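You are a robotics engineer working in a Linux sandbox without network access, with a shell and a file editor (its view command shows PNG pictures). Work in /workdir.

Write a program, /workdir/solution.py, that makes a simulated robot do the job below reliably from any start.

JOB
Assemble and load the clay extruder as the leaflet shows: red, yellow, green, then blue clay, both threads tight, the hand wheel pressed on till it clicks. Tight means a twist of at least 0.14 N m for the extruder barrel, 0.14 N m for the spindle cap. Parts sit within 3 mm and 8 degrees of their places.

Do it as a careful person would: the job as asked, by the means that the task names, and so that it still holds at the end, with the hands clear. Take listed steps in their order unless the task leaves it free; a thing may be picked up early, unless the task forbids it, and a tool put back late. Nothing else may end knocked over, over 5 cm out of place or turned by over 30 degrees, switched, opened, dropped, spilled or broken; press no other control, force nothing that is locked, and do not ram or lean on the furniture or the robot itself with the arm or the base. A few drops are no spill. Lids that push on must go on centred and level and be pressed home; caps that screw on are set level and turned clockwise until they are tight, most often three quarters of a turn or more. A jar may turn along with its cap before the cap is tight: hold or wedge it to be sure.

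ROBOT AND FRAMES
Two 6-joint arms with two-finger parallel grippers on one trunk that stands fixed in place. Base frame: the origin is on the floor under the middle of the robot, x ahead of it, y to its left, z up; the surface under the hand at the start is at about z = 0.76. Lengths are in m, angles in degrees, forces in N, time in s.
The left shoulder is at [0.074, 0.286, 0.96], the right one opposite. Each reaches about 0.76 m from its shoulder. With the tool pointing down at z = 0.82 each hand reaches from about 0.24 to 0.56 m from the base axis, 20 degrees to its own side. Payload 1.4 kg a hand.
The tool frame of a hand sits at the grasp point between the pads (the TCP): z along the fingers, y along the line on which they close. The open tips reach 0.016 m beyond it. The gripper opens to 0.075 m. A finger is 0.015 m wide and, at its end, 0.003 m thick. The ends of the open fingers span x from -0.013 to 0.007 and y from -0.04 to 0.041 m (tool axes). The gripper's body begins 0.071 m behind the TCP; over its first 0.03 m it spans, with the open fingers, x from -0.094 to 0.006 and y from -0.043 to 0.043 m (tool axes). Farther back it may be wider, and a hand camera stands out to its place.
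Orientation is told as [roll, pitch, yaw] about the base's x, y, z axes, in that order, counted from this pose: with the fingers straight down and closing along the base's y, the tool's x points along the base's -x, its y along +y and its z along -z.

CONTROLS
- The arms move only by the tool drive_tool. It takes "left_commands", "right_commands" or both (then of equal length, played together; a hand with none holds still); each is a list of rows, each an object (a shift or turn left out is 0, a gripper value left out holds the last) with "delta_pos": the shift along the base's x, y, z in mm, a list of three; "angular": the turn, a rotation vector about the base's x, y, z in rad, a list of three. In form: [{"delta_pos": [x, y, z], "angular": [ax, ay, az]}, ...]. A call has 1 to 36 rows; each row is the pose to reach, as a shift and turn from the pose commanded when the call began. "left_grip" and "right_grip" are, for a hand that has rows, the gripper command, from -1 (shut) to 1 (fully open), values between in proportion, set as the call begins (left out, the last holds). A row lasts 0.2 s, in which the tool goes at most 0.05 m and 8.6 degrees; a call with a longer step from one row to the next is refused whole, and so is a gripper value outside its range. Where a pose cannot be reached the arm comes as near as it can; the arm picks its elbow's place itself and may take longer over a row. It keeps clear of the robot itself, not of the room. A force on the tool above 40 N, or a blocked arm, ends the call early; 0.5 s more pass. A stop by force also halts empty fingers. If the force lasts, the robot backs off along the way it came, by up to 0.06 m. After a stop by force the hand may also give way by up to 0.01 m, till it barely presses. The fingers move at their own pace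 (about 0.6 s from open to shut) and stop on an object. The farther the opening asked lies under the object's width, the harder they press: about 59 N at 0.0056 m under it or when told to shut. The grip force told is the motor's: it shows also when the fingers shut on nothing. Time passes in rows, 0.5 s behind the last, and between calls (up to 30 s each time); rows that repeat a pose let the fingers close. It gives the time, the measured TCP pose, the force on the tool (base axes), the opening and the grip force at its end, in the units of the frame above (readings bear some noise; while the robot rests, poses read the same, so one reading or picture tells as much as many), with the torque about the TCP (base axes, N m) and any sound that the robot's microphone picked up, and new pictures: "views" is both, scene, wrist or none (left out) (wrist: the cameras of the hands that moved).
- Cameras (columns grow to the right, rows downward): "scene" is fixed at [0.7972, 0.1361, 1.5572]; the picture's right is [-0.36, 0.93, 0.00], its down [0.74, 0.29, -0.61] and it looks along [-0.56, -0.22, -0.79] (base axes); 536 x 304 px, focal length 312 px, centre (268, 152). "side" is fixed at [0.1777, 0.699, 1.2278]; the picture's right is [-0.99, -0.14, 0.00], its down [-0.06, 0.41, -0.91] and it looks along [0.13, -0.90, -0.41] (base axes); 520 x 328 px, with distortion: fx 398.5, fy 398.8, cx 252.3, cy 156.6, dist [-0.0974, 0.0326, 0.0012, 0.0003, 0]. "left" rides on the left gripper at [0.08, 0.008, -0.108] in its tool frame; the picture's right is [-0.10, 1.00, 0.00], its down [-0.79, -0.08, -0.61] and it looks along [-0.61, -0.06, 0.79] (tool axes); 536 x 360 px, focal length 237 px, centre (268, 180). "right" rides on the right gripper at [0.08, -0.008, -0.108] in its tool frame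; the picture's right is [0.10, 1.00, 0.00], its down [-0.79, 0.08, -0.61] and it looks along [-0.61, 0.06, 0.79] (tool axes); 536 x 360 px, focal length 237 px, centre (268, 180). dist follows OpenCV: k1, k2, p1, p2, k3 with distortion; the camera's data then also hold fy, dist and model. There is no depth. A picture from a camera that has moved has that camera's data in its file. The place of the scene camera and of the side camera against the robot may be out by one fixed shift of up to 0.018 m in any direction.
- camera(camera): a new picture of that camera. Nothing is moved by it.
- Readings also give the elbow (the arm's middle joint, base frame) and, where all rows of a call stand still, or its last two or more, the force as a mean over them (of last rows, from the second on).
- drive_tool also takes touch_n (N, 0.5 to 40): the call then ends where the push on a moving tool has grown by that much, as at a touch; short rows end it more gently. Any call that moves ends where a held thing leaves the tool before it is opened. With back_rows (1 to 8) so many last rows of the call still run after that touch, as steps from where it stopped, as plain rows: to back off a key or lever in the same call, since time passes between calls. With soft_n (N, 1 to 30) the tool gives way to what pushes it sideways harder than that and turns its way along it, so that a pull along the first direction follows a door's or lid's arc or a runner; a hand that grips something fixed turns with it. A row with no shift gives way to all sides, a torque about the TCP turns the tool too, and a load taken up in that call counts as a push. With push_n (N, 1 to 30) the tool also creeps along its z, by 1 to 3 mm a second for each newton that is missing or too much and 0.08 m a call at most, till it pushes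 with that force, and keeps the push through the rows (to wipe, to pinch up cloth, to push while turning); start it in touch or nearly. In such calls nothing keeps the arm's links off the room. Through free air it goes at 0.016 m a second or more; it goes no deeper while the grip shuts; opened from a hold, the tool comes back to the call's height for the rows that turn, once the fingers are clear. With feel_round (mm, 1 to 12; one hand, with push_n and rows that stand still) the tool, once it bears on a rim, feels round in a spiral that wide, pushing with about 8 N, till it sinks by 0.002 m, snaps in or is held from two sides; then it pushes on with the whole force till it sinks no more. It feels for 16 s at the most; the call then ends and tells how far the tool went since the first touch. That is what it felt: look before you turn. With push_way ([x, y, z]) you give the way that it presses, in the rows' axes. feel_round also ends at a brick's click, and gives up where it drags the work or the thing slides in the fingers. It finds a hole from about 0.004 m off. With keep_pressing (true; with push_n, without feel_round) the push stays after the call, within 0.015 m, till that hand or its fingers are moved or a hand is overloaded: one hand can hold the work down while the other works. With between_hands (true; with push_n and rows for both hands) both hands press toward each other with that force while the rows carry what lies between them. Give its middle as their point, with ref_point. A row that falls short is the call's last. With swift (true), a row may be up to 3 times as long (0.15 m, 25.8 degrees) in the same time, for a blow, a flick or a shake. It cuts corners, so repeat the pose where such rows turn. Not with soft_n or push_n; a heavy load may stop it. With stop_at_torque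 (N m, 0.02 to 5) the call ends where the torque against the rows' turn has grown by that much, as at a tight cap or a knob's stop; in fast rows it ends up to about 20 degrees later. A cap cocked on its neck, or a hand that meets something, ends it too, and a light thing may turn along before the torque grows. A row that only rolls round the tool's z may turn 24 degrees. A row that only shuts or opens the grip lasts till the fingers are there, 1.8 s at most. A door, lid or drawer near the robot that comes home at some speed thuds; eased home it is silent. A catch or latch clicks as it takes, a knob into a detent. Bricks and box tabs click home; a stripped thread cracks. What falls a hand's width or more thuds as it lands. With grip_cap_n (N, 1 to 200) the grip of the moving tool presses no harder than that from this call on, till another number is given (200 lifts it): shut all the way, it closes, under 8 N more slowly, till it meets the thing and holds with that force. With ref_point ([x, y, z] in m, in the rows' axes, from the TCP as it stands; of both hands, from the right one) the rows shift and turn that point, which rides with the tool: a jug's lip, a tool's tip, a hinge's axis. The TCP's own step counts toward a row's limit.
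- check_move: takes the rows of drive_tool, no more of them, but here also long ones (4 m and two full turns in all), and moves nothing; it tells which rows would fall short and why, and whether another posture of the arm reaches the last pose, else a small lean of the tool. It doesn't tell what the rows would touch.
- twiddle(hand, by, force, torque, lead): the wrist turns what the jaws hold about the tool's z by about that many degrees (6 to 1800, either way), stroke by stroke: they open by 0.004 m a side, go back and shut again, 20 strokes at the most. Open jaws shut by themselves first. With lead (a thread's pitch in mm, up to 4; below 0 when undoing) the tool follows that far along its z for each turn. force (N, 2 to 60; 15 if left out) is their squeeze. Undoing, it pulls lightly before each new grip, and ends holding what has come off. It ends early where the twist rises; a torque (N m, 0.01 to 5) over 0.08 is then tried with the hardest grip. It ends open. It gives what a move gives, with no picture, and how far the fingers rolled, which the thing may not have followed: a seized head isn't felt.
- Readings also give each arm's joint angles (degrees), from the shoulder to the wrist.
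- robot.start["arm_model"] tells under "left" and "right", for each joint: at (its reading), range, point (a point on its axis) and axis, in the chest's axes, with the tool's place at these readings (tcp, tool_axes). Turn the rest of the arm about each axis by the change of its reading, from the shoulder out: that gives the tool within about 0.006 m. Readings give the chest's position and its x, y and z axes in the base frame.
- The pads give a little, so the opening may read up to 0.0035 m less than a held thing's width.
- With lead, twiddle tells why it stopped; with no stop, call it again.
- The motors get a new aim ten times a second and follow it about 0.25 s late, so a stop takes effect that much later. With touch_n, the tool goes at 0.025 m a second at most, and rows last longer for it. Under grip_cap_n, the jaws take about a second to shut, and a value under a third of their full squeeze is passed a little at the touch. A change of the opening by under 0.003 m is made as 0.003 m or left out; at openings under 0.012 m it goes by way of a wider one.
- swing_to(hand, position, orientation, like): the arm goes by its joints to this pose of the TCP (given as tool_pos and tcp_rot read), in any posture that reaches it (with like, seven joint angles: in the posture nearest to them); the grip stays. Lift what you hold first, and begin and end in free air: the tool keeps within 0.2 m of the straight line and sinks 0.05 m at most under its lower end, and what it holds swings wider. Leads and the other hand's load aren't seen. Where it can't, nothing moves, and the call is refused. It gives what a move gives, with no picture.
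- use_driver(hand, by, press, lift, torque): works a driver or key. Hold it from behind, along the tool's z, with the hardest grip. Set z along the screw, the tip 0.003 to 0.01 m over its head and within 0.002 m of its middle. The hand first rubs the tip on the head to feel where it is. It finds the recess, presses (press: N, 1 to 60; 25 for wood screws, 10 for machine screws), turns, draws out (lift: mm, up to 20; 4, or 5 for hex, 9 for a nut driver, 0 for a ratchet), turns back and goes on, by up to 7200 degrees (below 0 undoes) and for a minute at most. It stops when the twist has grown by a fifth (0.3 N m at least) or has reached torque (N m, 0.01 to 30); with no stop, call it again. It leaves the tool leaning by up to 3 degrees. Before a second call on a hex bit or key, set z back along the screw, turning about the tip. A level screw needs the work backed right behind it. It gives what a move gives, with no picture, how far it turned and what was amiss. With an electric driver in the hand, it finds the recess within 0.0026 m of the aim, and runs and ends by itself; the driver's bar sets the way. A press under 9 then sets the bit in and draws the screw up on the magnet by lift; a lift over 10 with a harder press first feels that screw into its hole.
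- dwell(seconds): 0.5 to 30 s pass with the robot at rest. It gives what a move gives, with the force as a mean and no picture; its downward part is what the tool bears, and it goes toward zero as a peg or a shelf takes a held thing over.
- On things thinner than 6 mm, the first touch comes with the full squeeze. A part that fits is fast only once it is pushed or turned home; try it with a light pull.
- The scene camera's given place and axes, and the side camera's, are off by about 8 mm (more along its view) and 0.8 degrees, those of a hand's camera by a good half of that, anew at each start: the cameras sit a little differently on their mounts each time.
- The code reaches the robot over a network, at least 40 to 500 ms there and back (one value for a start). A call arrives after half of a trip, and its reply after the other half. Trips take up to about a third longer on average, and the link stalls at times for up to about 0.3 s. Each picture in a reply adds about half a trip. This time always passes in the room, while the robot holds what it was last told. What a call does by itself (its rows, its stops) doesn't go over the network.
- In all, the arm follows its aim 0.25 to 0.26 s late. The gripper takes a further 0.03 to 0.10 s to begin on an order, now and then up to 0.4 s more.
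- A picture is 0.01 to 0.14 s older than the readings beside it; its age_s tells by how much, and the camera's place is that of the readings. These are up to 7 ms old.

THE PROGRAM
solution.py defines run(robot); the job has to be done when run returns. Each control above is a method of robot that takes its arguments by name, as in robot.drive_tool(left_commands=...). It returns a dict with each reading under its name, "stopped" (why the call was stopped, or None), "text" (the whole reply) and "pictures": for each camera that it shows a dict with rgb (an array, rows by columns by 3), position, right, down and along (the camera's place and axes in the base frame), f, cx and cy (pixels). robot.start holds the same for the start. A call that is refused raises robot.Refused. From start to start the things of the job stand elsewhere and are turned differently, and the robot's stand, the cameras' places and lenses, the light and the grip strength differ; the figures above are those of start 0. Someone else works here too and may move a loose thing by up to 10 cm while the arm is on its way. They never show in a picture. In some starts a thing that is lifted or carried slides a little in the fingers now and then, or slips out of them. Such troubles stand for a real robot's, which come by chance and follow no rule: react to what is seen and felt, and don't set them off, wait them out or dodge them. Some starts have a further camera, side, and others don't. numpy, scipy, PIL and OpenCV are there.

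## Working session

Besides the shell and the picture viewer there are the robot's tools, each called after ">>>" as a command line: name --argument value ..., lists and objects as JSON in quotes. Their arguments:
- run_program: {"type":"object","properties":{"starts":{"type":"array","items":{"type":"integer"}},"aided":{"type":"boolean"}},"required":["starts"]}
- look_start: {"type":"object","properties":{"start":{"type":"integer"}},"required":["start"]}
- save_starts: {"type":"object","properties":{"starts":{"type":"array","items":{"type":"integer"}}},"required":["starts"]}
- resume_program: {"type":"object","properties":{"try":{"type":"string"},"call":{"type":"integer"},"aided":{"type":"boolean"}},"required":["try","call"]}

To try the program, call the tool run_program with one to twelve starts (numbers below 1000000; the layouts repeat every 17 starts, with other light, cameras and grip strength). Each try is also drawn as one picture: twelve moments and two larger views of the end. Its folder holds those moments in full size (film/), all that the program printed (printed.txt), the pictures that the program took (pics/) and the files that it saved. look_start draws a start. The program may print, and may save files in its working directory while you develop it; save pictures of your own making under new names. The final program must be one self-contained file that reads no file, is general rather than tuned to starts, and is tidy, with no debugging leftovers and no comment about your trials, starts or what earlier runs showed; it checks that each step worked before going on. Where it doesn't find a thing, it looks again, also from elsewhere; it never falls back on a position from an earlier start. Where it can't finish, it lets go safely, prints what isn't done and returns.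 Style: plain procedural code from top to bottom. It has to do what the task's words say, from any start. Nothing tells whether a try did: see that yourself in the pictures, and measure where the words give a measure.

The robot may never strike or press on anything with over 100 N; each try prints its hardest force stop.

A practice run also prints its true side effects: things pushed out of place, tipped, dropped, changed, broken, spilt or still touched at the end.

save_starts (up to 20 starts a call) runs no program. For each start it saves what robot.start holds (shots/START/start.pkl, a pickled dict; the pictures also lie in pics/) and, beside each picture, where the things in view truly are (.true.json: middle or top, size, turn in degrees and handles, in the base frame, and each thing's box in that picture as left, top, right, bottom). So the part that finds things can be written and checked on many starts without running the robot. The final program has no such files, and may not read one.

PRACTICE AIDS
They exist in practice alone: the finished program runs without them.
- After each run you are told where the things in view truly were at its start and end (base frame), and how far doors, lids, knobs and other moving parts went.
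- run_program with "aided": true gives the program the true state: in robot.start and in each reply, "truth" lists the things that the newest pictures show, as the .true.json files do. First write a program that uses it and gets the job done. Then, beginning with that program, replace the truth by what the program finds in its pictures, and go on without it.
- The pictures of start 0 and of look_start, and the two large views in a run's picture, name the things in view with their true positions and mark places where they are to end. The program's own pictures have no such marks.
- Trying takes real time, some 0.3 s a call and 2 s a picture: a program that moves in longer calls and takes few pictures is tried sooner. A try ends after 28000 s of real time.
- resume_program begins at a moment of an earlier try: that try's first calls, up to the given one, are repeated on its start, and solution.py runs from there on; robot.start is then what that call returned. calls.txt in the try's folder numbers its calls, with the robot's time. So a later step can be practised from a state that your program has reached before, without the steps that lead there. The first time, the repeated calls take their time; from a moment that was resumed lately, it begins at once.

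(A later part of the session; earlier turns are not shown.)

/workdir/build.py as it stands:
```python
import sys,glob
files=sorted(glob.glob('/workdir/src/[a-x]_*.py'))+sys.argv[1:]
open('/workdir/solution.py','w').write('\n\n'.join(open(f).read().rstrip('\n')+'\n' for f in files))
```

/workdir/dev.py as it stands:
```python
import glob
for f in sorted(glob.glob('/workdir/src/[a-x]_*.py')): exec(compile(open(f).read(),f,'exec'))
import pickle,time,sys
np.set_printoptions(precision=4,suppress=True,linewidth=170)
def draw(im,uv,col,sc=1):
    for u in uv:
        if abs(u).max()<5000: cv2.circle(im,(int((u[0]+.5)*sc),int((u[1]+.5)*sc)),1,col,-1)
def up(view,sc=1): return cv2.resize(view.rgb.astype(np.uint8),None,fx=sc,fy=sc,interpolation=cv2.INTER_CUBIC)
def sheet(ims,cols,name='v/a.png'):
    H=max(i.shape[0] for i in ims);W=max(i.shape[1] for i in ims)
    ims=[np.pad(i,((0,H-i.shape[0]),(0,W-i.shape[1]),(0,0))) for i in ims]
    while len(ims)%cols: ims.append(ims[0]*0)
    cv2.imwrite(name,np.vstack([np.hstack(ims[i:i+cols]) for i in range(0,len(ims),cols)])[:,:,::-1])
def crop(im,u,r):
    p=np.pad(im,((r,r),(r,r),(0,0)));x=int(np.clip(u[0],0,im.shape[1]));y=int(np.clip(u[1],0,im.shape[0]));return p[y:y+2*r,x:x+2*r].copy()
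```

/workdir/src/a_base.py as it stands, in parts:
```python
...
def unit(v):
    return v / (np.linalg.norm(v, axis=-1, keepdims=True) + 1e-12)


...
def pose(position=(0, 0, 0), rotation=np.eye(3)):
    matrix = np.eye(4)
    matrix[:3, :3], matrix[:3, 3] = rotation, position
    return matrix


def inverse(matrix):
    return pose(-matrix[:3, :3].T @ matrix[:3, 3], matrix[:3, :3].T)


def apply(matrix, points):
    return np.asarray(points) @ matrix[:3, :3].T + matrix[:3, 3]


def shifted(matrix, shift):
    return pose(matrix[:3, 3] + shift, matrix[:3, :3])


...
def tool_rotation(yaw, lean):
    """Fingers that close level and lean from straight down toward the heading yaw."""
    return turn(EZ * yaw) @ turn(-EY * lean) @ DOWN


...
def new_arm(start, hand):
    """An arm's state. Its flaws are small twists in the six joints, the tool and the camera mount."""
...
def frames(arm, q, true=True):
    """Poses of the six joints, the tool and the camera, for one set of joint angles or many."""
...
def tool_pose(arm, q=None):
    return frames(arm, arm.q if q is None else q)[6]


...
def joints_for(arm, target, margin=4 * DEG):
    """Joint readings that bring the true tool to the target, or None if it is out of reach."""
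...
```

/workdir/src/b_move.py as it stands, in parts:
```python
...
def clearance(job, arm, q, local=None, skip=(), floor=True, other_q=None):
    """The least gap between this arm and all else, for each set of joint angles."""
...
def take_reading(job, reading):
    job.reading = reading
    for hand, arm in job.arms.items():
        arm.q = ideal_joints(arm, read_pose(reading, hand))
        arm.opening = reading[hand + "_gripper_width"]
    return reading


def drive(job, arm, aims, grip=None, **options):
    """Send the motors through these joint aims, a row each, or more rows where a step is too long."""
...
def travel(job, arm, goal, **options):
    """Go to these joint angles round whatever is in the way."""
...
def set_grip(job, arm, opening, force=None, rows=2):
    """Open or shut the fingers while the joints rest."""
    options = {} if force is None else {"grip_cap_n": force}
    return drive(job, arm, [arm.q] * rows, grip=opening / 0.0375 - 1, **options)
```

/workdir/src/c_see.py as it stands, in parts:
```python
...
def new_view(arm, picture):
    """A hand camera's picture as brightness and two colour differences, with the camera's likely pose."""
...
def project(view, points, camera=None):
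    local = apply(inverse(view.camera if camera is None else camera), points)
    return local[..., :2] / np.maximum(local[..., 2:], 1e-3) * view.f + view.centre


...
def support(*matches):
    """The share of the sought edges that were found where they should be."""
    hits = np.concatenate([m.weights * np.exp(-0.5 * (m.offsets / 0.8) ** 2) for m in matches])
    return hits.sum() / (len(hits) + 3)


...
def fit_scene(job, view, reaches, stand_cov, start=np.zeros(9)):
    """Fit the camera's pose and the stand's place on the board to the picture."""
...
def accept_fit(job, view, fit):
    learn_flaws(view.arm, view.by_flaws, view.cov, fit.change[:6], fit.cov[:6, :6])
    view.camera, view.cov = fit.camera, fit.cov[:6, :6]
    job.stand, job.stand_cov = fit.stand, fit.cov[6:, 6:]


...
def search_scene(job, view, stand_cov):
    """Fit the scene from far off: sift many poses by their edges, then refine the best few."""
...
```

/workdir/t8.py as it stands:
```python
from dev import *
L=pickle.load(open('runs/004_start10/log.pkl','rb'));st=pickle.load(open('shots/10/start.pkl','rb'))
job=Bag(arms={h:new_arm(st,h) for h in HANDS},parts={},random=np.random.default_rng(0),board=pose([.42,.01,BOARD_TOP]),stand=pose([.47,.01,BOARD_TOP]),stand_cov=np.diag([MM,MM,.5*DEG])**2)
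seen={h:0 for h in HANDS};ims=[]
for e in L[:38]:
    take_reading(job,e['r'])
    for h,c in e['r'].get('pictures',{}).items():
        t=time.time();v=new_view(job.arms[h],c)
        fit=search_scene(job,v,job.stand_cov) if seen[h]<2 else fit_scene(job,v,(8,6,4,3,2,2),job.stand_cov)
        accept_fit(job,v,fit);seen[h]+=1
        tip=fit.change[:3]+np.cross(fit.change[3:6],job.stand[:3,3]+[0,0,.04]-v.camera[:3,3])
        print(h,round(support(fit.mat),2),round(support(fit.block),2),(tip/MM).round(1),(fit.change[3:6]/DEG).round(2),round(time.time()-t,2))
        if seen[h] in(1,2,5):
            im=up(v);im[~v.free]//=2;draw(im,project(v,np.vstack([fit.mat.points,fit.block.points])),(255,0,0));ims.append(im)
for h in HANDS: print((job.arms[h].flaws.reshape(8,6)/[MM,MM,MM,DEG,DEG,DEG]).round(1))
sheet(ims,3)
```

```bash
cd /workdir && ls start0/pics shots/10/pics runs/004_start10 runs/004_start10/film | head -60; cat shots/10/pics/*scene.true.json | head -c 3500; cat lib0.py
```

```text
runs/004_start10:
calls.txt
film
film.png
fit.pkl
log.pkl
pics
printed.txt
sfm.pkl
solution.py

runs/004_start10/film:
00_0s.png
01_13s.png
02_25s.png
03_32s.png
04_47s.png
05_60s.png
06_72s.png
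07_83s.png
08_97s.png
09_102s.png
10_114s.png
11_125s.png

shots/10/pics:
000_left.json
000_left.png
000_left.true.json
000_right.json
000_right.png
000_right.true.json
000_scene.json
000_scene.png
000_scene.true.json
000_side.json
000_side.png
000_side.true.json

start0/pics:
000_left.json
000_left.png
000_right.json
000_right.png
000_scene.json
000_scene.png
000_side.json
000_side.png
{"time_s": 0.0, "things": [{"name": "brass die", "centre": [0.332, -0.037, 0.774], "size": [0.022, 0.022, 0.011], "yaw": 174.0, "tilt": 0, "foot_top_z": [0.769, 0.78], "box": [252, 152, 261, 161]}, {"name": "clay pellet", "centre": [0.436, -0.088, 0.778], "size": [0.019, 0.019, 0.018], "yaw": 75.0, "tilt": 0, "foot_top_z": [0.769, 0.787], "box": [226, 188, 235, 197]}, {"name": "clay pellet", "centre": [0.342, 0.085, 0.778], "size": [0.019, 0.019, 0.018], "yaw": 78.0, "tilt": 0, "foot_top_z": [0.769, 0.787], "box": [299, 161, 307, 170]}, {"name": "clay pellet", "centre": [0.303, 0.038, 0.778], "size": [0.019, 0.019, 0.018], "yaw": 2.0, "tilt": 0, "foot_top_z": [0.769, 0.787], "box": [283, 144, 290, 153]}, {"name": "clay pellet", "centre": [0.335, 0.146, 0.778], "size": [0.019, 0.019, 0.018], "yaw": -7.0, "tilt": 0, "foot_top_z": [0.769, 0.787], "box": [323, 161, 331, 170]}, {"name": "piston", "centre": [0.362, 0.293, 0.776], "size": [0.02, 0.02, 0.014], "yaw": 60.0, "tilt": 0, "foot_top_z": [0.769, 0.783], "box": [379, 179, 389, 188]}, {"name": "extruder barrel", "centre": [0.416, 0.244, 0.788], "size": [0.044, 0.044, 0.108], "yaw": 92.0, "tilt": 95, "foot_top_z": [0.761, 0.815], "box": [341, 190, 388, 209]}, {"name": "spindle cap", "centre": [0.512, -0.156, 0.783], "size": [0.04, 0.04, 0.072], "yaw": 75.0, "tilt": 107, "foot_top_z": [0.753, 0.812], "box": [181, 206, 211, 226]}, {"name": "hand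 wheel", "centre": [0.351, -0.278, 0.782], "size": [0.044, 0.044, 0.026], "yaw": -65.0, "tilt": 0, "foot_top_z": [0.769, 0.795], "box": [154, 141, 171, 159]}, {"name": "extruder board", "centre": [0.42, 0.01, 0.764], "size": [0.6, 0.3, 0.009], "yaw": -90.0, "tilt": 0, "foot_top_z": [0.76, 0.769], "box": [141, 124, 391, 270]}, {"name": "extruder stand", "centre": [0.47, 0.01, 0.799], "size": [0.12, 0.1, 0.06], "yaw": -90.0, "tilt": 0, "foot_top_z": [0.769, 0.829], "box": [240, 188, 294, 235]}, {"name": "extruder leaflet", "centre": [0.7, -0.003, 0.893], "size": [0.42, 0.193, 0.265], "yaw": -86.0, "tilt": 0, "foot_top_z": [0.76, 1.025], "box": [139, 261, 349, 304]}]}import numpy as np, cv2, pickle
from scipy.spatial.transform import Rotation as Rot
np.set_printoptions(precision=4,suppress=True,linewidth=170)
R0=np.diag([-1.,1,-1])
def rpy(r,p,y): return Rot.from_euler('xyz',[r,p,y],degrees=True).as_matrix()@R0
def rx(a): c,s=np.cos(a),np.sin(a); return np.array([[1,0,0],[0,c,-s],[0,s,c]])
def ry(a): c,s=np.cos(a),np.sin(a); return np.array([[c,0,s],[0,1,0],[-s,0,c]])
def rz(a): c,s=np.cos(a),np.sin(a); return np.array([[c,-s,0],[s,c,0],[0,0,1]])
def tool(yaw,lean): return rz(np.radians(yaw))@ry(-np.radians(lean))@R0
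BASE={'left':np.array([0.06,0.3,0.96]),'right':np.array([0.06,-0.3,0.96])}
SGN={'left':np.array([-1,1,1,1,1,1.]),'right':np.array([1,1,1,1,-1,-1.])}
LO=np.radians([-148,-88,-88,-178,-88,-118]);HI=np.radians([148,118,85,-2,88,118])
def q_read(r,h):
    a=np.array(r[h+'_joint angles'])[[0,1,3,4,5,6]]-[0,0,90,90,90,0]
    return np.radians(a*SGN[h])
def chain(h,q):
    R=rz(q[0]);p=BASE[h].copy();P=[p];A=[R[:,2]]
    p=p+R@[0.02,0,0];P.append(p);A.append(R[:,1]);R=R@ry(q[1])
    p=p+R@[0,0,0.264];P.append(p);A.append(R[:,1]);R=R@ry(q[2])
    p=p+R@[0.245,0,0.06];P.append(p);A.append(R[:,1]);R=R@ry(q[3])
    p=p+R@[0,0,-0.074];P.append(p);A.append(R[:,0]);R=R@rx(q[4])
    P.append(p);A.append(R[:,2]);R=R@rz(q[5])
    return np.array(P),np.array(A),p+R@[-0.044,0,-0.1663],R@R0
def fk(h,q): return chain(h,q)[2:]
def jac(h,q):
    P,A,p,R=chain(h,q); return np.vstack([np.cross(A,p-P).T,A.T])
def ik(h,p,R):
    M=R@R0;w=np.asarray(p)-M@[-0.044,0,-0.1663]-BASE[h]
    q0=np.arctan2(w[1],w[0]);M=rz(-q0)@M
    q4=-np.arcsin(np.clip(M[1,2],-1,1));pit=np.arctan2(M[0,2],M[2,2]);q5=np.arctan2(M[1,0],M[1,1])
    x=np.hypot(w[0],w[1])-0.02+0.074*np.sin(pit);z=w[2]+0.074*np.cos(pit)
    a,b=0.264,np.hypot(0.245,0.06);c=(x*x+z*z-a*a-b*b)/(2*a*b)
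    if abs(c)>1: return None
    e=np.arccos(c);q1=np.arctan2(x,z)-np.arctan2(b*np.sin(e),a+b*np.cos(e));q2=e-np.arctan2(0.245,0.06)
    return np.array([q0,q1,q2,pit-q1-q2,q4,q5])
def ok(q,m=3):
    return q is not None and np.all(q>LO+np.radians(m)) and np.all(q<HI-np.radians(m)) and q[2]>np.radians(-60)
def pose(r,h): return np.array(r[h+'_tool_pos']),rpy(*r[h+'_tcp_rot'])
def rv(R): return Rot.from_matrix(R).as_rotvec()
class Dev:
    def __init__(s,robot):
        s.r=robot;s.last=robot.start;s.log=[];s.cmd={h:pose(robot.start,h) for h in BASE}
    def rec(s,tag,h,r,**k):
        s.last=r if 'time_s' in r else s.last
        s.log.append(dict(tag=tag,h=h,r=r,cmd=dict(s.cmd),**k)); return r
    def rows(s,h,poses,tag='',**k):
        while poses:
            part,poses=poses[:36],poses[36:]
            p0,Ra=s.cmd[h]
            rows=[{'delta_pos':((p-p0)*1000).tolist(),'angular':rv(R@Ra.T).tolist()} for p,R in part]
            kk=dict(k)
            if poses: kk.pop('views',None)
            r=s.r.drive_tool(**{h+'_commands':rows},**kk)
            s.cmd[h]=part[-1]
            if r['stopped']:
                print('STOP',r['stopped']); s.cmd[h]=pose(r,h); break
        ex=[l for l in r['text'].split('\n') if not l.startswith(('left','right','chest','time_s'))]
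        if ex: print('TEXT',ex)
        return s.rec(tag,h,r)
    def goq(s,h,q,hold=1,v=1.0,**k):
        qa=ik(h,*s.cmd[h]);n=1
        while True:
            ps=[fk(h,qa+(q-qa)*i/n) for i in range(n+1)]
            if all(np.linalg.norm(a[0]-b[0])<0.04*v and np.linalg.norm(rv(a[1]@b[1].T))<np.radians(8*v) for a,b in zip(ps,ps[1:])): break
            n+=1
        return s.rows(h,ps[1:]+[ps[-1]]*hold,**k)
    def go(s,h,p,R,**k):
        q=ik(h,p,R); assert ok(q),(h,p,q if q is None else np.degrees(q))
        return s.goq(h,q,**k)
    def line(s,h,p,R=None,hold=1,step=0.02,**k):
        p0,Ra=s.cmd[h];R=Ra if R is None else R;p=np.array(p,float);w=rv(R@Ra.T)
        n=int(max(1,np.ceil(np.linalg.norm(p-p0)/step),np.ceil(np.degrees(np.linalg.norm(w))/7)))
        ps=[(p0+(p-p0)*i/n,Rot.from_rotvec(w*i/n).as_matrix()@Ra) for i in range(1,n+1)]
        return s.rows(h,ps+[ps[-1]]*hold,**k)
    def save(s): pickle.dump(s.log,open('log.pkl','wb'))
```

View /workdir/start0/pics/000_scene.png

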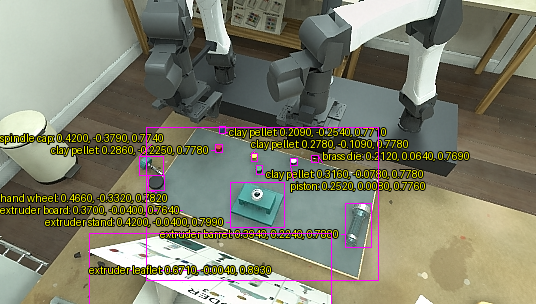

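```bash
mkdir -p /workdir/exp && cd /workdir && cat > exp/common.py <<'EOF'
import pickle, time
np.set_printoptions(precision=4,suppress=True,linewidth=170)
class Rec:
    def __init__(s,robot):
        s.robot=robot;s.start=robot.start;s.log=[];s.tag='';s.truth={};s.pellets=[]
    def __getattr__(s,name):
        def call(**k):
            r=getattr(s.robot,name)(**k)
            e={kk:v for kk,v in r.items() if kk!='text'}
            s.log.append(dict(tag=s.tag,call=name,args=k,r=e,n=len(s.log)+1))
            if r.get('stopped'): print('  STOP',name,r['stopped'])
            ex=[l for l in r['text'].split('\n') if l and not l.startswith(('left','right','chest','time_s'))]
            if ex and name!='camera': print('  TEXT',ex)
            s.last=r
            return r
        return call
    def save(s,job=None):
        pickle.dump(s.log,open('log.pkl','wb'))
        if job: pickle.dump({k:v for k,v in vars(job).items() if k!='robot'},open('job.pkl','wb'))
def true_things(S):
    import json,glob
    out={}
    for f in glob.glob('/workdir/shots/%d/pics/*.true.json'%(S%17)):
        for t in json.load(open(f))['things']: out[(t['name'],tuple(t['centre']))]=t
    return list(out.values())
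def exp_job(robot,S):
    T=true_things(S);st=[t for t in T if t['name']=='extruder stand'][0]
    job=Bag(robot=Rec(robot),arms={h:new_arm(robot.start,h) for h in HANDS},parts={},random=np.random.default_rng(0),
        stand=pose([*st['centre'][:2],BOARD_TOP]),stand_cov=np.diag([.3*MM,.3*MM,.1*DEG])**2,reading=robot.start)
    job.board=shifted(job.stand,-STAND_ON_BOARD)
    for i,t in enumerate(T):
        if t['name'].startswith('extruder') and 'barrel' not in t['name']: continue
        n=t['name'].split()[-1]
        if n=='pellet': n+=str(sum(k.startswith('pellet') for k in job.parts))
        job.parts[n]=Bag(name=n,kind=Bag(balls=[(0,max(t['size'])*.6)]),state='loose',pose=pose(t['centre']))
    return job
def gaze_q(job,arm,point,dist,lean,yaw_off=0,pixel=(0,-75),room=0.015):
    d=arm.mount[:3,:3]@unit(np.array([pixel[0]/237,pixel[1]/237,1]))
    yaw=np.arctan2(*(point-arm.base)[1::-1])+yaw_off
    R=tool_rotation(yaw,lean);p=point-R@(arm.mount[:3,3]+d*dist)
    q=joints_for(arm,pose(p,R))
    if q is None or clearance(job,arm,q)[0]<room: return None
    return q
def snap(job,arm):
    r=job.robot.camera(camera=arm.hand)
    v=new_view(arm,r['pictures'][arm.hand]);v.truth=r.get('truth');v.n=len(job.robot.log);return v
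def settle(job,arm,rows=1): return drive(job,arm,[arm.q]*rows)
def calibrate(job,arm):
    n=0
    for dist,lean,off in [(.3,0,0),(.28,15,25),(.25,10,-25),(.2,25,0),(.3,-10,-15),(.17,15,30),(.17,20,-30),(.22,35,10)]:
        q=gaze_q(job,arm,job.stand[:3,3]+[0,0,.03],dist,lean*DEG,off*DEG,room=.05 if n<2 else .03)
        if q is None: print('skip',dist,lean,off);continue
        travel(job,arm,q);v=snap(job,arm)
        fit=search_scene(job,v,job.stand_cov) if n<2 else fit_scene(job,v,(8,6,4,3,2,2),job.stand_cov)
        tip=fit.change[:3]+np.cross(fit.change[3:6],job.stand[:3,3]+[0,0,.04]-v.camera[:3,3])
        print(arm.hand,((arm.q-q)/DEG).round(1),round(support(fit.mat),2),round(support(fit.block),2),(tip/MM).round(1),(fit.change[3:6]/DEG).round(2))
        if support(fit.block)>.45: accept_fit(job,v,fit);n+=1
    print((arm.flaws.reshape(8,6)/[MM,MM,MM,DEG,DEG,DEG]).round(1))
def park(job,arm):
    travel(job,arm,joints_for(arm,pose([.27,.33*SIDE[arm.hand],.98],tool_rotation(0,0))))
EOF
cat > exp/e1.py <<'EOF'
def run(robot):
    job=exp_job(robot,10);L,R=job.arms['left'],job.arms['right'];views=[]
    try:
        for arm in (L,R): park(job,arm)
        for arm in (L,R):
            job.robot.tag='cal';calibrate(job,arm);park(job,arm)
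        for arm in (L,R):
            for part in job.parts.values():
                c=part.pose[:3,3]
                if (c[1]>0.01)!=(arm is L) or part.name in('pellet2','pellet3'): continue
                job.robot.tag=part.name
                for dists,lean,off,pix in [((.14,.16,.18),0,0,(0,-130)),((.07,.085,.1,.12),35,40,(0,-130)),((.07,.085,.1,.12),40,-40,(0,-130))]+([((.09,.1,.12,.15),45,0,(0,-130)),((.09,.1,.12,.15),35,80,(0,-130)),((.09,.1,.12,.15),35,-80,(0,-130))] if part.name in('barrel','cap') else []):
                    for d in dists:
                        q=gaze_q(job,arm,c,d,lean*DEG,off*DEG,pix,.012)
                        if q is not None: break
                    else: print('none',part.name,lean,off);continue
                    travel(job,arm,q);v=snap(job,arm);v.tag=part.name;views.append(Bag(**{k:x for k,x in vars(v).items() if k not in('arm','image')},hand=arm.hand))
                    print(part.name,d,lean,off,v.n,project(v,c).round(0))
            park(job,arm)
        job.robot.tag='mutual'
        for a,b in((L,R),(R,L)):
            s=SIDE[a.hand]
            T=pose([.33,.06*s,.95],tool_rotation(-30*s*DEG,30*DEG))
            travel(job,a,joints_for(a,T))
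            for lean,off,d in[(50,0,.17),(35,-35*s,.2),(50,35*s,.2),(70,-20*s,.17)]:
                q=gaze_q(job,b,apply(tool_pose(a),[0,0,-.02]),d,lean*DEG,off*DEG,(0,-110),.015)
                if q is None: print('none',lean,off);continue
                travel(job,b,q)
                for w in(.075,.02):
                    set_grip(job,a,w);v=snap(job,b);v.tag='mutual';v.other=tool_pose(a);v.other_open=a.opening;views.append(Bag(**{k:x for k,x in vars(v).items() if k not in('arm','image')},hand=b.hand))
            for w in(.075,.05,.03,.015,0):
                set_grip(job,a,w);v=snap(job,a);v.tag='own';views.append(Bag(**{k:x for k,x in vars(v).items() if k not in('arm','image')},hand=a.hand))
            set_grip(job,a,.075)
            park(job,b);park(job,a)
    finally:
        job.robot.save(job);pickle.dump(views,open('views.pkl','wb'))
EOF
python3 build.py exp/common.py exp/e1.py && python3 -c "import solution"
```

```text
(no output)
```

>>> run_program --starts '[10]' --aided true

```text
start 10: the program ran to its end; ended at 124 s after 76 calls; force stops 0; side effects: none; picture: runs/006_start10/film.png
truly, at the start (base frame, m): brass die middle [0.332, -0.037, 0.774], turned 174.0 degrees; clay pellet middle [0.436, -0.088, 0.778], turned 75.0 degrees; clay pellet middle [0.342, 0.085, 0.778], turned 78.0 degrees; clay pellet middle [0.303, 0.038, 0.778], turned 2.0 degrees; clay pellet middle [0.335, 0.146, 0.778], turned -7.0 degrees; piston middle [0.362, 0.293, 0.776], turned 60.0 degrees; extruder barrel middle [0.416, 0.244, 0.788], turned 92.0 degrees; spindle cap middle [0.512, -0.156, 0.783], turned 75.0 degrees; hand wheel middle [0.351, -0.278, 0.782], turned -65.0 degrees; extruder board middle [0.42, 0.01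, 0.764], turned -90.0 degrees; extruder stand middle [0.47, 0.01, 0.799], turned -90.0 degrees; extruder leaflet middle [0.7, -0.003, 0.893], turned -86.0 degrees
truly, at the end (base frame, m): brass die middle [0.332, -0.037, 0.774], turned 174.0 degrees; clay pellet middle [0.436, -0.088, 0.778], turned 75.0 degrees; clay pellet middle [0.342, 0.085, 0.778], turned 78.0 degrees; clay pellet middle [0.303, 0.038, 0.778], turned 2.0 degrees; clay pellet middle [0.335, 0.146, 0.778], turned -7.0 degrees; piston middle [0.362, 0.293, 0.776], turned 60.0 degrees; extruder barrel middle [0.437, 0.246, 0.788], turned 10.0 degrees; spindle cap middle [0.513, -0.157, 0.783], turned 60.0 degrees; hand wheel middle [0.351, -0.278, 0.782], turned -65.0 degrees; extruder board middle [0.42, 0.01, 0.764], turned -90.0 degrees; extruder stand middle [0.47, 0.01, 0.799], turned -90.0 degrees
skip 0.3 0 0
left [-0.7  0.9 -0.9  0.5 -0.   0.2] 0.9 0.83 [-5.9  1.6  0.5] [ 0.25 -0.05 -0.73]
left [-0.   0.8 -1.4  0.4  0.3  0.8] 0.87 0.74 [-1.2  6.5  1.5] [ 0.81  0.74 -0.78]
left [ 0.1  0.3 -0.   1.7 -0.2 -0.4] 0.93 0.86 [4.6 0.3 0.3] [-0.33 -0.42  0.74]
skip 0.3 -10 -15
skip 0.17 15 30
skip 0.17 20 -30
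left [-0.1  0.  -0.2  1.5 -0.5 -0.3] 0.93 0.92 [0.3 0.3 1.7] [ 0.14 -0.28 -0.09]
[[ 1.1 -0.7 -2.9 -0.1 -0.2 -0. ]
 [ 0.1 -0.  -0.1 -0.  -0.4 -0. ]
 [-0.1 -0.  -0.3  0.1 -0.1  0.1]
 [ 0.7 -0.   0.2 -0.6  0.9 -0.2]
 [-0.1 -0.  -0.1  1.4  0.  -0.1]
 [-0.1 -0.1  0.1  0.   0.2 -0.6]
 [ 1.2 -0.1 -0.2  0.6 -0.   0. ]
 [-0.5 -2.2 -2.3  0.1 -0.3 -0.2]]
skip 0.3 0 0
right [ 0.5  0.7 -0.6  0.1  0.1 -0.1] 0.87 0.74 [-2.9 11.6  5.5] [ 1.4  -3.84 -3.25]
skip 0.25 10 -25
skip 0.2 25 0
skip 0.3 -10 -15
skip 0.17 15 30
skip 0.17 20 -30
right [-0.   0.5 -0.3  1.8  0.  -0. ] 0.8 0.59 [-2.2 -1.2  7.8] [ 0.04 -0.58 -0.41]
[[-25.8  -1.    4.4  -0.1  -0.1   0.3]
 [ -0.5   0.3   0.1   0.1  -0.1   0. ]
 [ -0.1   0.3   0.2   0.2   0.6   0.1]
 [ -1.3   0.3  -0.6   0.2  -4.5  -0.1]
 [  0.3   0.2   0.2  -1.9  -0.1  -0.1]
 [  0.2   0.4   0.1  -0.1  -0.1  -2.9]
 [ -0.2   0.4  -0.1   0.3  -0.1   0. ]
 [  1.    0.8   0.2  -0.1  -0.1  -0.1]]
pellet1 0.14 0 0 18 [281.  57.]
pellet1 0.1 35 40 20 [263.  78.]
pellet1 0.085 40 -40 22 [275.  72.]
none piston 0 0
none piston 35 40
none piston 40 -40
barrel 0.18 0 0 24 [270.  56.]
none barrel 35 40
none barrel 40 -40
none barrel 45 0
none barrel 35 80
none barrel 35 -80
die 0.14 0 0 27 [256.  44.]
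die 0.12 35 40 29 [256.  66.]
die 0.085 40 -40 31 [269.  73.]
none pellet0 0 0
none pellet0 35 40
none pellet0 40 -40
none cap 0 0
cap 0.085 35 40 33 [258.  59.]
cap 0.1 40 -40 35 [264.  60.]
cap 0.09 45 0 37 [257.  74.]
cap 0.09 35 80 39 [262.  47.]
cap 0.1 35 -80 41 [278.  59.]
wheel 0.14 0 0 43 [264.  53.]
wheel 0.085 35 40 45 [247.  70.]
wheel 0.07 40 -40 47 [271.  71.]
none 50 0
none 35 -35
none 50 35
none 70 -20
none 50 0
none 35 35
none 50 -35
none 70 20
```

```bash
cd /workdir && cat runs/006_start10/calls.txt | head -30; grep -h "truly, at the end" runs/00[345]*/printed.txt | cut -c1-900; cat > t9.py <<'EOF'
from dev import *
L=pickle.load(open('runs/006_start10/log.pkl','rb'))
for e in L:
    for t in e['r'].get('truth') or []:
        if t['name'] in('extruder barrel','spindle cap') and e['call']=='camera': print(e['n'],t['name'],t['centre'],t['yaw'],t['tilt'])
V=pickle.load(open('runs/006_start10/views.pkl','rb'))
ims=[]
for v in V:
    if v.tag in('own','mutual'): continue
    im=up(v,2)[::-1,::-1];ims.append(im[420:720,330:750].copy())
sheet(ims,4)
EOF
python3 t9.py
```

```text
1 1.9 s drive_tool
2 4.2 s drive_tool
3 7.0 s drive_tool
4 7.2 s camera
5 10.7 s drive_tool
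6 11.0 s camera
7 14.0 s drive_tool
8 14.2 s camera
9 15.8 s drive_tool
10 16.2 s camera
11 19.1 s drive_tool
12 21.9 s drive_tool
13 22.1 s camera
14 24.9 s drive_tool
15 25.2 s camera
16 29.1 s drive_tool
17 32.0 s drive_tool
18 32.3 s camera
19 34.8 s drive_tool
20 35.1 s camera
21 38.6 s drive_tool
22 38.9 s camera
23 43.9 s drive_tool
24 44.1 s camera
25 46.7 s drive_tool
26 49.9 s drive_tool
27 50.1 s camera
28 52.9 s drive_tool
29 53.1 s camera
30 56.9 s drive_tool
4 extruder barrel [0.416, 0.244, 0.788] 92.0 95
4 spindle cap [0.512, -0.156, 0.783] 75.0 107
6 extruder barrel [0.416, 0.244, 0.788] 92.0 95
6 spindle cap [0.512, -0.156, 0.783] 75.0 107
8 extruder barrel [0.416, 0.244, 0.788] 92.0 95
8 spindle cap [0.512, -0.156, 0.783] 75.0 107
10 extruder barrel [0.416, 0.244, 0.788] 92.0 95
10 spindle cap [0.512, -0.156, 0.783] 75.0 107
13 extruder barrel [0.416, 0.244, 0.788] 92.0 95
13 spindle cap [0.512, -0.156, 0.783] 75.0 107
15 extruder barrel [0.416, 0.244, 0.788] 92.0 95
15 spindle cap [0.512, -0.156, 0.783] 75.0 107
18 extruder barrel [0.416, 0.244, 0.788] 92.0 95
18 spindle cap [0.512, -0.156, 0.783] 75.0 107
20 extruder barrel [0.416, 0.244, 0.788] 92.0 95
20 spindle cap [0.512, -0.156, 0.783] 75.0 107
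22 extruder barrel [0.416, 0.244, 0.788] 92.0 95
22 spindle cap [0.512, -0.156, 0.783] 75.0 107
24 extruder barrel [0.416, 0.244, 0.788] 92.0 95
24 spindle cap [0.512, -0.156, 0.783] 75.0 107
27 extruder barrel [0.416, 0.244, 0.788] 92.0 95
27 spindle cap [0.512, -0.156, 0.783] 75.0 107
29 extruder barrel [0.416, 0.244, 0.788] 92.0 95
29 spindle cap [0.512, -0.156, 0.783] 75.0 107
31 extruder barrel [0.429, 0.245, 0.788] 12.0 95
31 spindle cap [0.513, -0.157, 0.783] 60.0 107
33 extruder barrel [0.437, 0.246, 0.788] 10.0 95
33 spindle cap [0.513, -0.157, 0.783] 60.0 107
35 extruder barrel [0.437, 0.246, 0.788] 10.0 95
35 spindle cap [0.513, -0.157, 0.783] 60.0 107
37 extruder barrel [0.437, 0.246, 0.788] 10.0 95
37 spindle cap [0.513, -0.157, 0.783] 60.0 107
39 extruder barrel [0.437, 0.246, 0.788] 10.0 95
39 spindle cap [0.513, -0.157, 0.783] 60.0 107
41 extruder barrel [0.437, 0.246, 0.788] 10.0 95
41 spindle cap [0.513, -0.157, 0.783] 60.0 107
43 extruder barrel [0.437, 0.246, 0.788] 10.0 95
43 spindle cap [0.513, -0.157, 0.783] 60.0 107
45 extruder barrel [0.437, 0.246, 0.788] 10.0 95
45 spindle cap [0.513, -0.157, 0.783] 60.0 107
47 extruder barrel [0.437, 0.246, 0.788] 10.0 95
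47 spindle cap [0.513, -0.157, 0.783] 60.0 107
51 extruder barrel [0.437, 0.246, 0.788] 10.0 95
51 spindle cap [0.513, -0.157, 0.783] 60.0 107
53 extruder barrel [0.437, 0.246, 0.788] 10.0 95
53 spindle cap [0.513, -0.157, 0.783] 60.0 107
55 extruder barrel [0.437, 0.246, 0.788] 10.0 95
55 spindle cap [0.513, -0.157, 0.783] 60.0 107
57 extruder barrel [0.437, 0.246, 0.788] 10.0 95
57 spindle cap [0.513, -0.157, 0.783] 60.0 107
59 extruder barrel [0.437, 0.246, 0.788] 10.0 95
59 spindle cap [0.513, -0.157, 0.783] 60.0 107
65 extruder barrel [0.437, 0.246, 0.788] 10.0 95
65 spindle cap [0.513, -0.157, 0.783] 60.0 107
67 extruder barrel [0.437, 0.246, 0.788] 10.0 95
67 spindle cap [0.513, -0.157, 0.783] 60.0 107
69 extruder barrel [0.437, 0.246, 0.788] 10.0 95
69 spindle cap [0.513, -0.157, 0.783] 60.0 107
71 extruder barrel [0.437, 0.246, 0.788] 10.0 95
71 spindle cap [0.513, -0.157, 0.783] 60.0 107
73 extruder barrel [0.437, 0.246, 0.788] 10.0 95
73 spindle cap [0.513, -0.157, 0.783] 60.0 107
```

View /workdir/v/a.png

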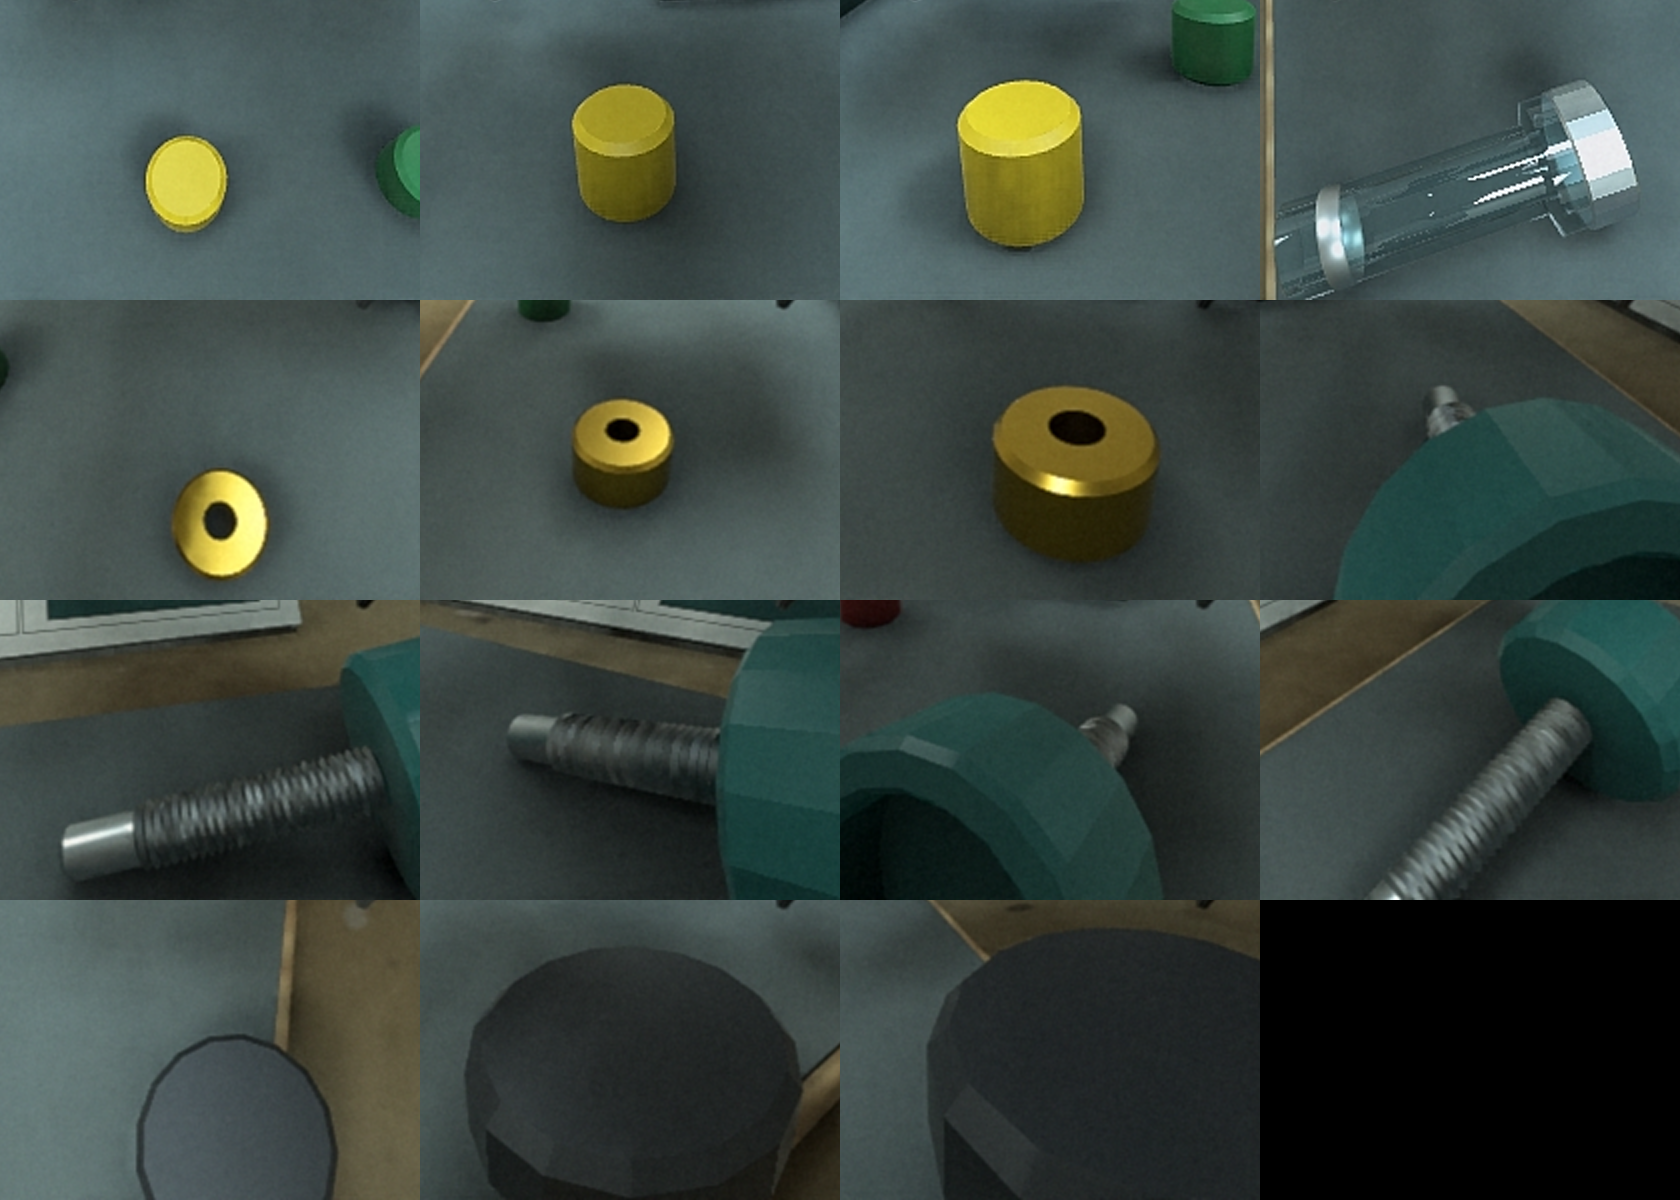

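```bash
cd /workdir && python3 t8.py | tail -40; cat > t9.py <<'EOF'
from dev import *
L=pickle.load(open('runs/006_start10/log.pkl','rb'))
job=Bag(**pickle.load(open('runs/006_start10/job.pkl','rb')))
arm=job.arms['right']
for e in L[25:33]:
    r=e['r']
    if 'time_s' in r:
        take_reading(job,r);print(e['n'],r['right_tool_pos'],r['right_tcp_rot'],r['right_force'],clearance(job,arm,arm.q),(arm.q/DEG).round(0),frames(arm,arm.q)[7][:3,3])
EOF
python3 t9.py; ls runs/006_start10/film
```

```text
left 0.89 0.91 [ 0.7  0.1 -0.1] [-0.04  0.01 -0.13] 0.03
left 0.81 0.92 [ 0.9 -0.6  0.2] [-0.47 -0.06 -0.07] 0.03
left 0.9 0.89 [-0.4 -0.4 -1. ] [ 0.21 -0.02  0.  ] 0.03
left 0.92 0.91 [ 1.9  1.5 -0.4] [ 0.08  0.25 -0.07] 0.03
left 0.9 0.89 [ 0.3  1.5 -1.2] [0.17 0.07 0.14] 0.03
left 0.89 0.87 [ 1.  -1.   1.1] [-0.08 -0.    0.09] 0.03
left 0.91 0.94 [-0.  -0.4 -1.9] [ 0.03  0.12 -0.12] 0.03
right 0.85 0.92 [-1.7 14.6  8.8] [ 2.   -4.06 -3.16] 0.73
right 0.77 0.83 [-4.2 -6.6 -1.3] [-0.45 -0.    0.1 ] 0.76
right 0.83 0.89 [ 0.5 -2.   0.4] [-0.37 -0.02  0.07] 0.03
right 0.78 0.86 [-2.5 -0.1  1.8] [ 0.04 -0.04  0.17] 0.03
right 0.91 0.82 [7.9 2.8 6.3] [ 0.73 -0.96 -0.24] 0.03
right 0.79 0.55 [-5.3 -0.4 -6. ] [-0.99  0.86  0.22] 0.03
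right 0.8 0.75 [-0.2 -0.5  0.2] [-0.1  -0.02 -0.03] 0.03
right 0.86 0.81 [-1.7 -2.4 -1.5] [-0.37  0.17 -0.08] 0.03
right 0.92 0.93 [ 0.2 -0.3  0.7] [ 0.13 -0.    0.  ] 0.03
right 0.73 0.83 [-1.4 -0.3 -2.3] [ 0.06 -0.17  0.07] 0.03
right 0.92 0.79 [-1.6 -2.  -1.2] [-0.12  0.32 -0.1 ] 0.03
right 0.85 0.78 [-0.4 -0.8 -0.7] [-0.04  0.09  0.11] 0.03
right 0.88 0.85 [ 1.3 -1.6 -0.9] [ 0.15 -0.01 -0.06] 0.02
right 0.8 0.87 [-3.1 -2.6 -7. ] [-1.04  0.56  0.07] 0.02
right 0.86 0.83 [-1.1 -0.6 -0.9] [-0.1   0.12  0.25] 0.03
right 0.85 0.82 [-1.8 -1.7 -1.8] [-0.2   0.25  0.13] 0.03
right 0.86 0.87 [1.8 0.4 0.2] [-0.06 -0.25  0.  ] 0.03
[[ 2.7  4.3 -1.9  0.4 -0.7  0.1]
 [ 0.2 -0.1 -0.   0.1  0.2 -0. ]
 [-0.1 -0.1  1.  -0.   0.4 -0.1]
 [ 0.4 -0.1  0.1 -0.1  0.5 -0. ]
 [ 0.4 -0.   0.5 -0.8  0.1 -0.1]
 [ 0.4 -0.9  0.7 -0.  -0.2 -0.6]
 [ 1.1 -0.2 -0.7  0.1  0.2  0. ]
 [-0.8 -1.2 -3.3  0.2 -0.1 -0. ]]
[[-16.6  -4.8   1.1  -1.3  -1.5   0.5]
 [ -0.3   0.2   0.1   0.3   0.3   0. ]
 [  0.1   0.2   1.    0.3   0.4   0.3]
 [ -0.4   0.2  -0.2   0.3  -4.   -0.2]
 [  0.2   0.2  -0.6  -0.8  -0.1   0. ]
 [  0.2   0.7  -0.1  -0.   -0.2  -3.5]
 [  0.2   1.4   0.1  -0.1  -0.   -0. ]
 [  3.9  -0.4   0.2   0.    0.3   0. ]]
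26 [0.3822, 0.0006, 0.8032] [3.1, 4.3, 47.0] [-7.8, -6.9, 0.6] [0.017] [ 42.  63. -39. -19.   3.   5.] [ 0.3165 -0.0489  0.9113]
28 [0.3437, -0.0066, 0.8037] [4.6, -31.9, 84.8] [4.9, 5.4, -2.3] [0.0223] [ 40.  30.  21. -71.  25.  42.] [ 0.3215 -0.1243  0.8582]
30 [0.4082, -0.0372, 0.7797] [-4.1, -34.5, 10.1] [-2.1, -1.3, 3.5] [0.0101] [ 42.  35.  21. -84. -21. -28.] [ 0.2634 -0.0438  0.8268]
32 [0.5547, -0.1001, 0.7879] [3.2, -32.2, 58.6] [-10.6, -2.0, 1.4] [0.0116] [ 18.  55. -19. -59.  23.  37.] [ 0.4782 -0.2052  0.8416]
00_0s.png
01_14s.png
02_25s.png
03_32s.png
04_44s.png
05_57s.png
06_69s.png
07_85s.png
08_98s.png
09_103s.png
10_115s.png
11_124s.png
```

View /workdir/runs/006_start10/film.png

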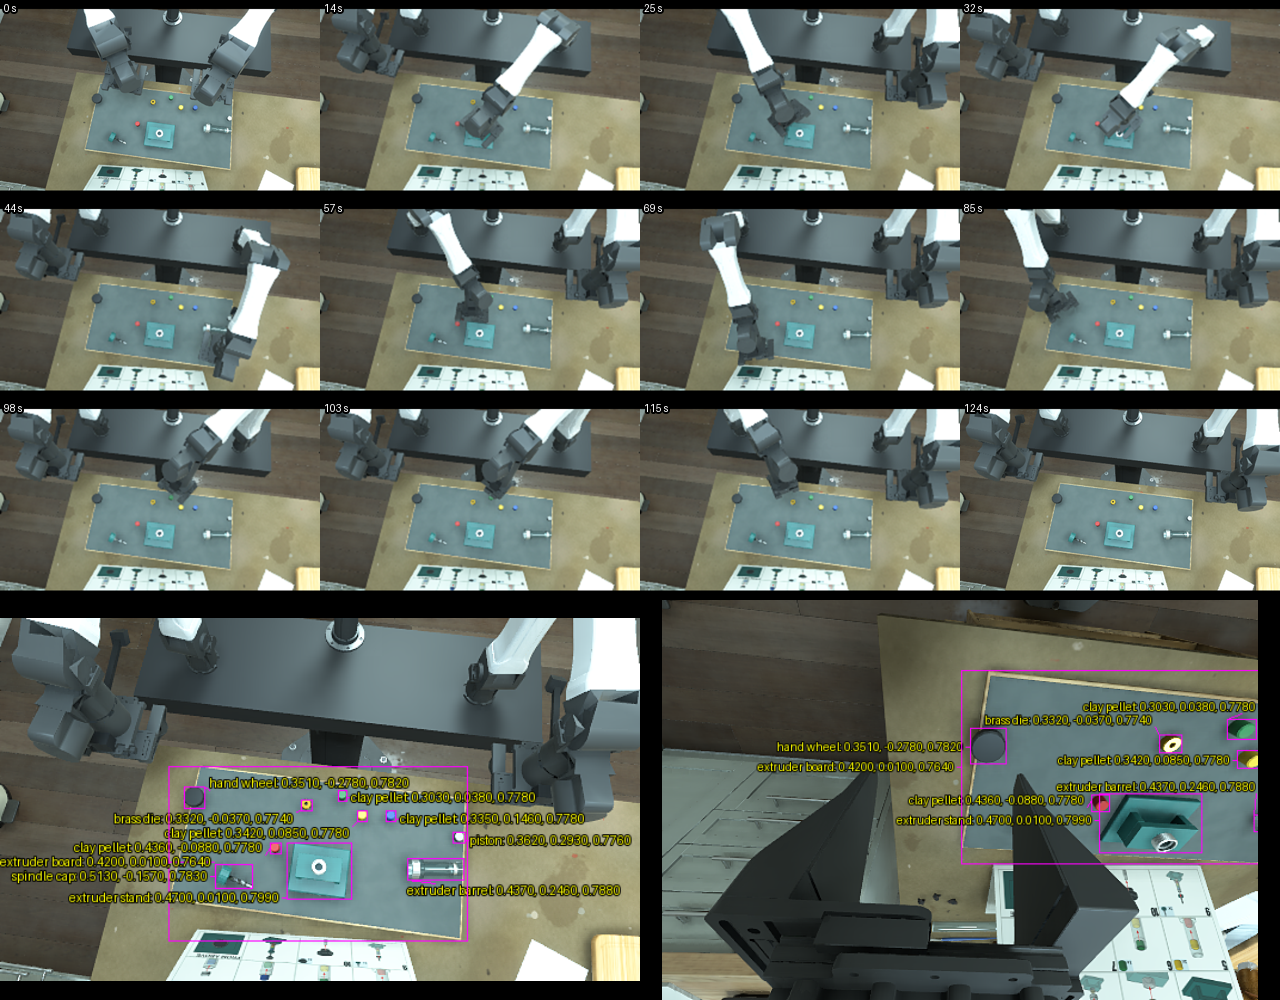

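```bash
cd /workdir && cat > t9.py <<'EOF'
from dev import *
V=pickle.load(open('runs/006_start10/views.pkl','rb'))
ims=[]
for v in V:
    if v.tag=='own':
        im=up(v);im=(255*(im/255.)**.6).astype(np.uint8);ims.append(im);print(v.hand,v.opening,v.f,v.centre,inverse(v.to_tool)[:3].round(4).tolist())
sheet([ims[i] for i in(0,2,4,5,7,9)],3)
EOF
python3 t9.py
```

```text
left 0.0749 237.1 [267.5 179.5] [[-0.0972, -0.7876, -0.6085, 0.083], [0.9952, -0.0717, -0.0662, 0.008], [0.0085, -0.612, 0.7908, -0.1089]]
left 0.0502 237.1 [267.5 179.5] [[-0.0972, -0.7876, -0.6085, 0.083], [0.9952, -0.0717, -0.0662, 0.008], [0.0085, -0.612, 0.7908, -0.1089]]
left 0.03 237.1 [267.5 179.5] [[-0.0972, -0.7876, -0.6085, 0.083], [0.9952, -0.0717, -0.0662, 0.008], [0.0085, -0.612, 0.7908, -0.1089]]
left 0.0148 237.1 [267.5 179.5] [[-0.0972, -0.7876, -0.6085, 0.083], [0.9952, -0.0717, -0.0662, 0.008], [0.0085, -0.612, 0.7908, -0.1089]]
left 0.0 237.1 [267.5 179.5] [[-0.0972, -0.7876, -0.6085, 0.083], [0.9952, -0.0717, -0.0662, 0.008], [0.0085, -0.612, 0.7908, -0.1089]]
right 0.0749 237.1 [267.5 179.5] [[0.0991, -0.7856, -0.6108, 0.0785], [0.9951, 0.08, 0.0585, -0.0071], [0.0029, -0.6136, 0.7896, -0.1086]]
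right 0.0502 237.1 [267.5 179.5] [[0.0991, -0.7856, -0.6108, 0.0785], [0.9951, 0.08, 0.0585, -0.0071], [0.0029, -0.6136, 0.7896, -0.1086]]
right 0.03 237.1 [267.5 179.5] [[0.0991, -0.7856, -0.6108, 0.0785], [0.9951, 0.08, 0.0585, -0.0071], [0.0029, -0.6136, 0.7896, -0.1086]]
right 0.0148 237.1 [267.5 179.5] [[0.0991, -0.7856, -0.6108, 0.0785], [0.9951, 0.08, 0.0585, -0.0071], [0.0029, -0.6136, 0.7896, -0.1086]]
right 0.0 237.1 [267.5 179.5] [[0.0991, -0.7856, -0.6108, 0.0785], [0.9951, 0.08, 0.0585, -0.0071], [0.0029, -0.6136, 0.7896, -0.1086]]
```

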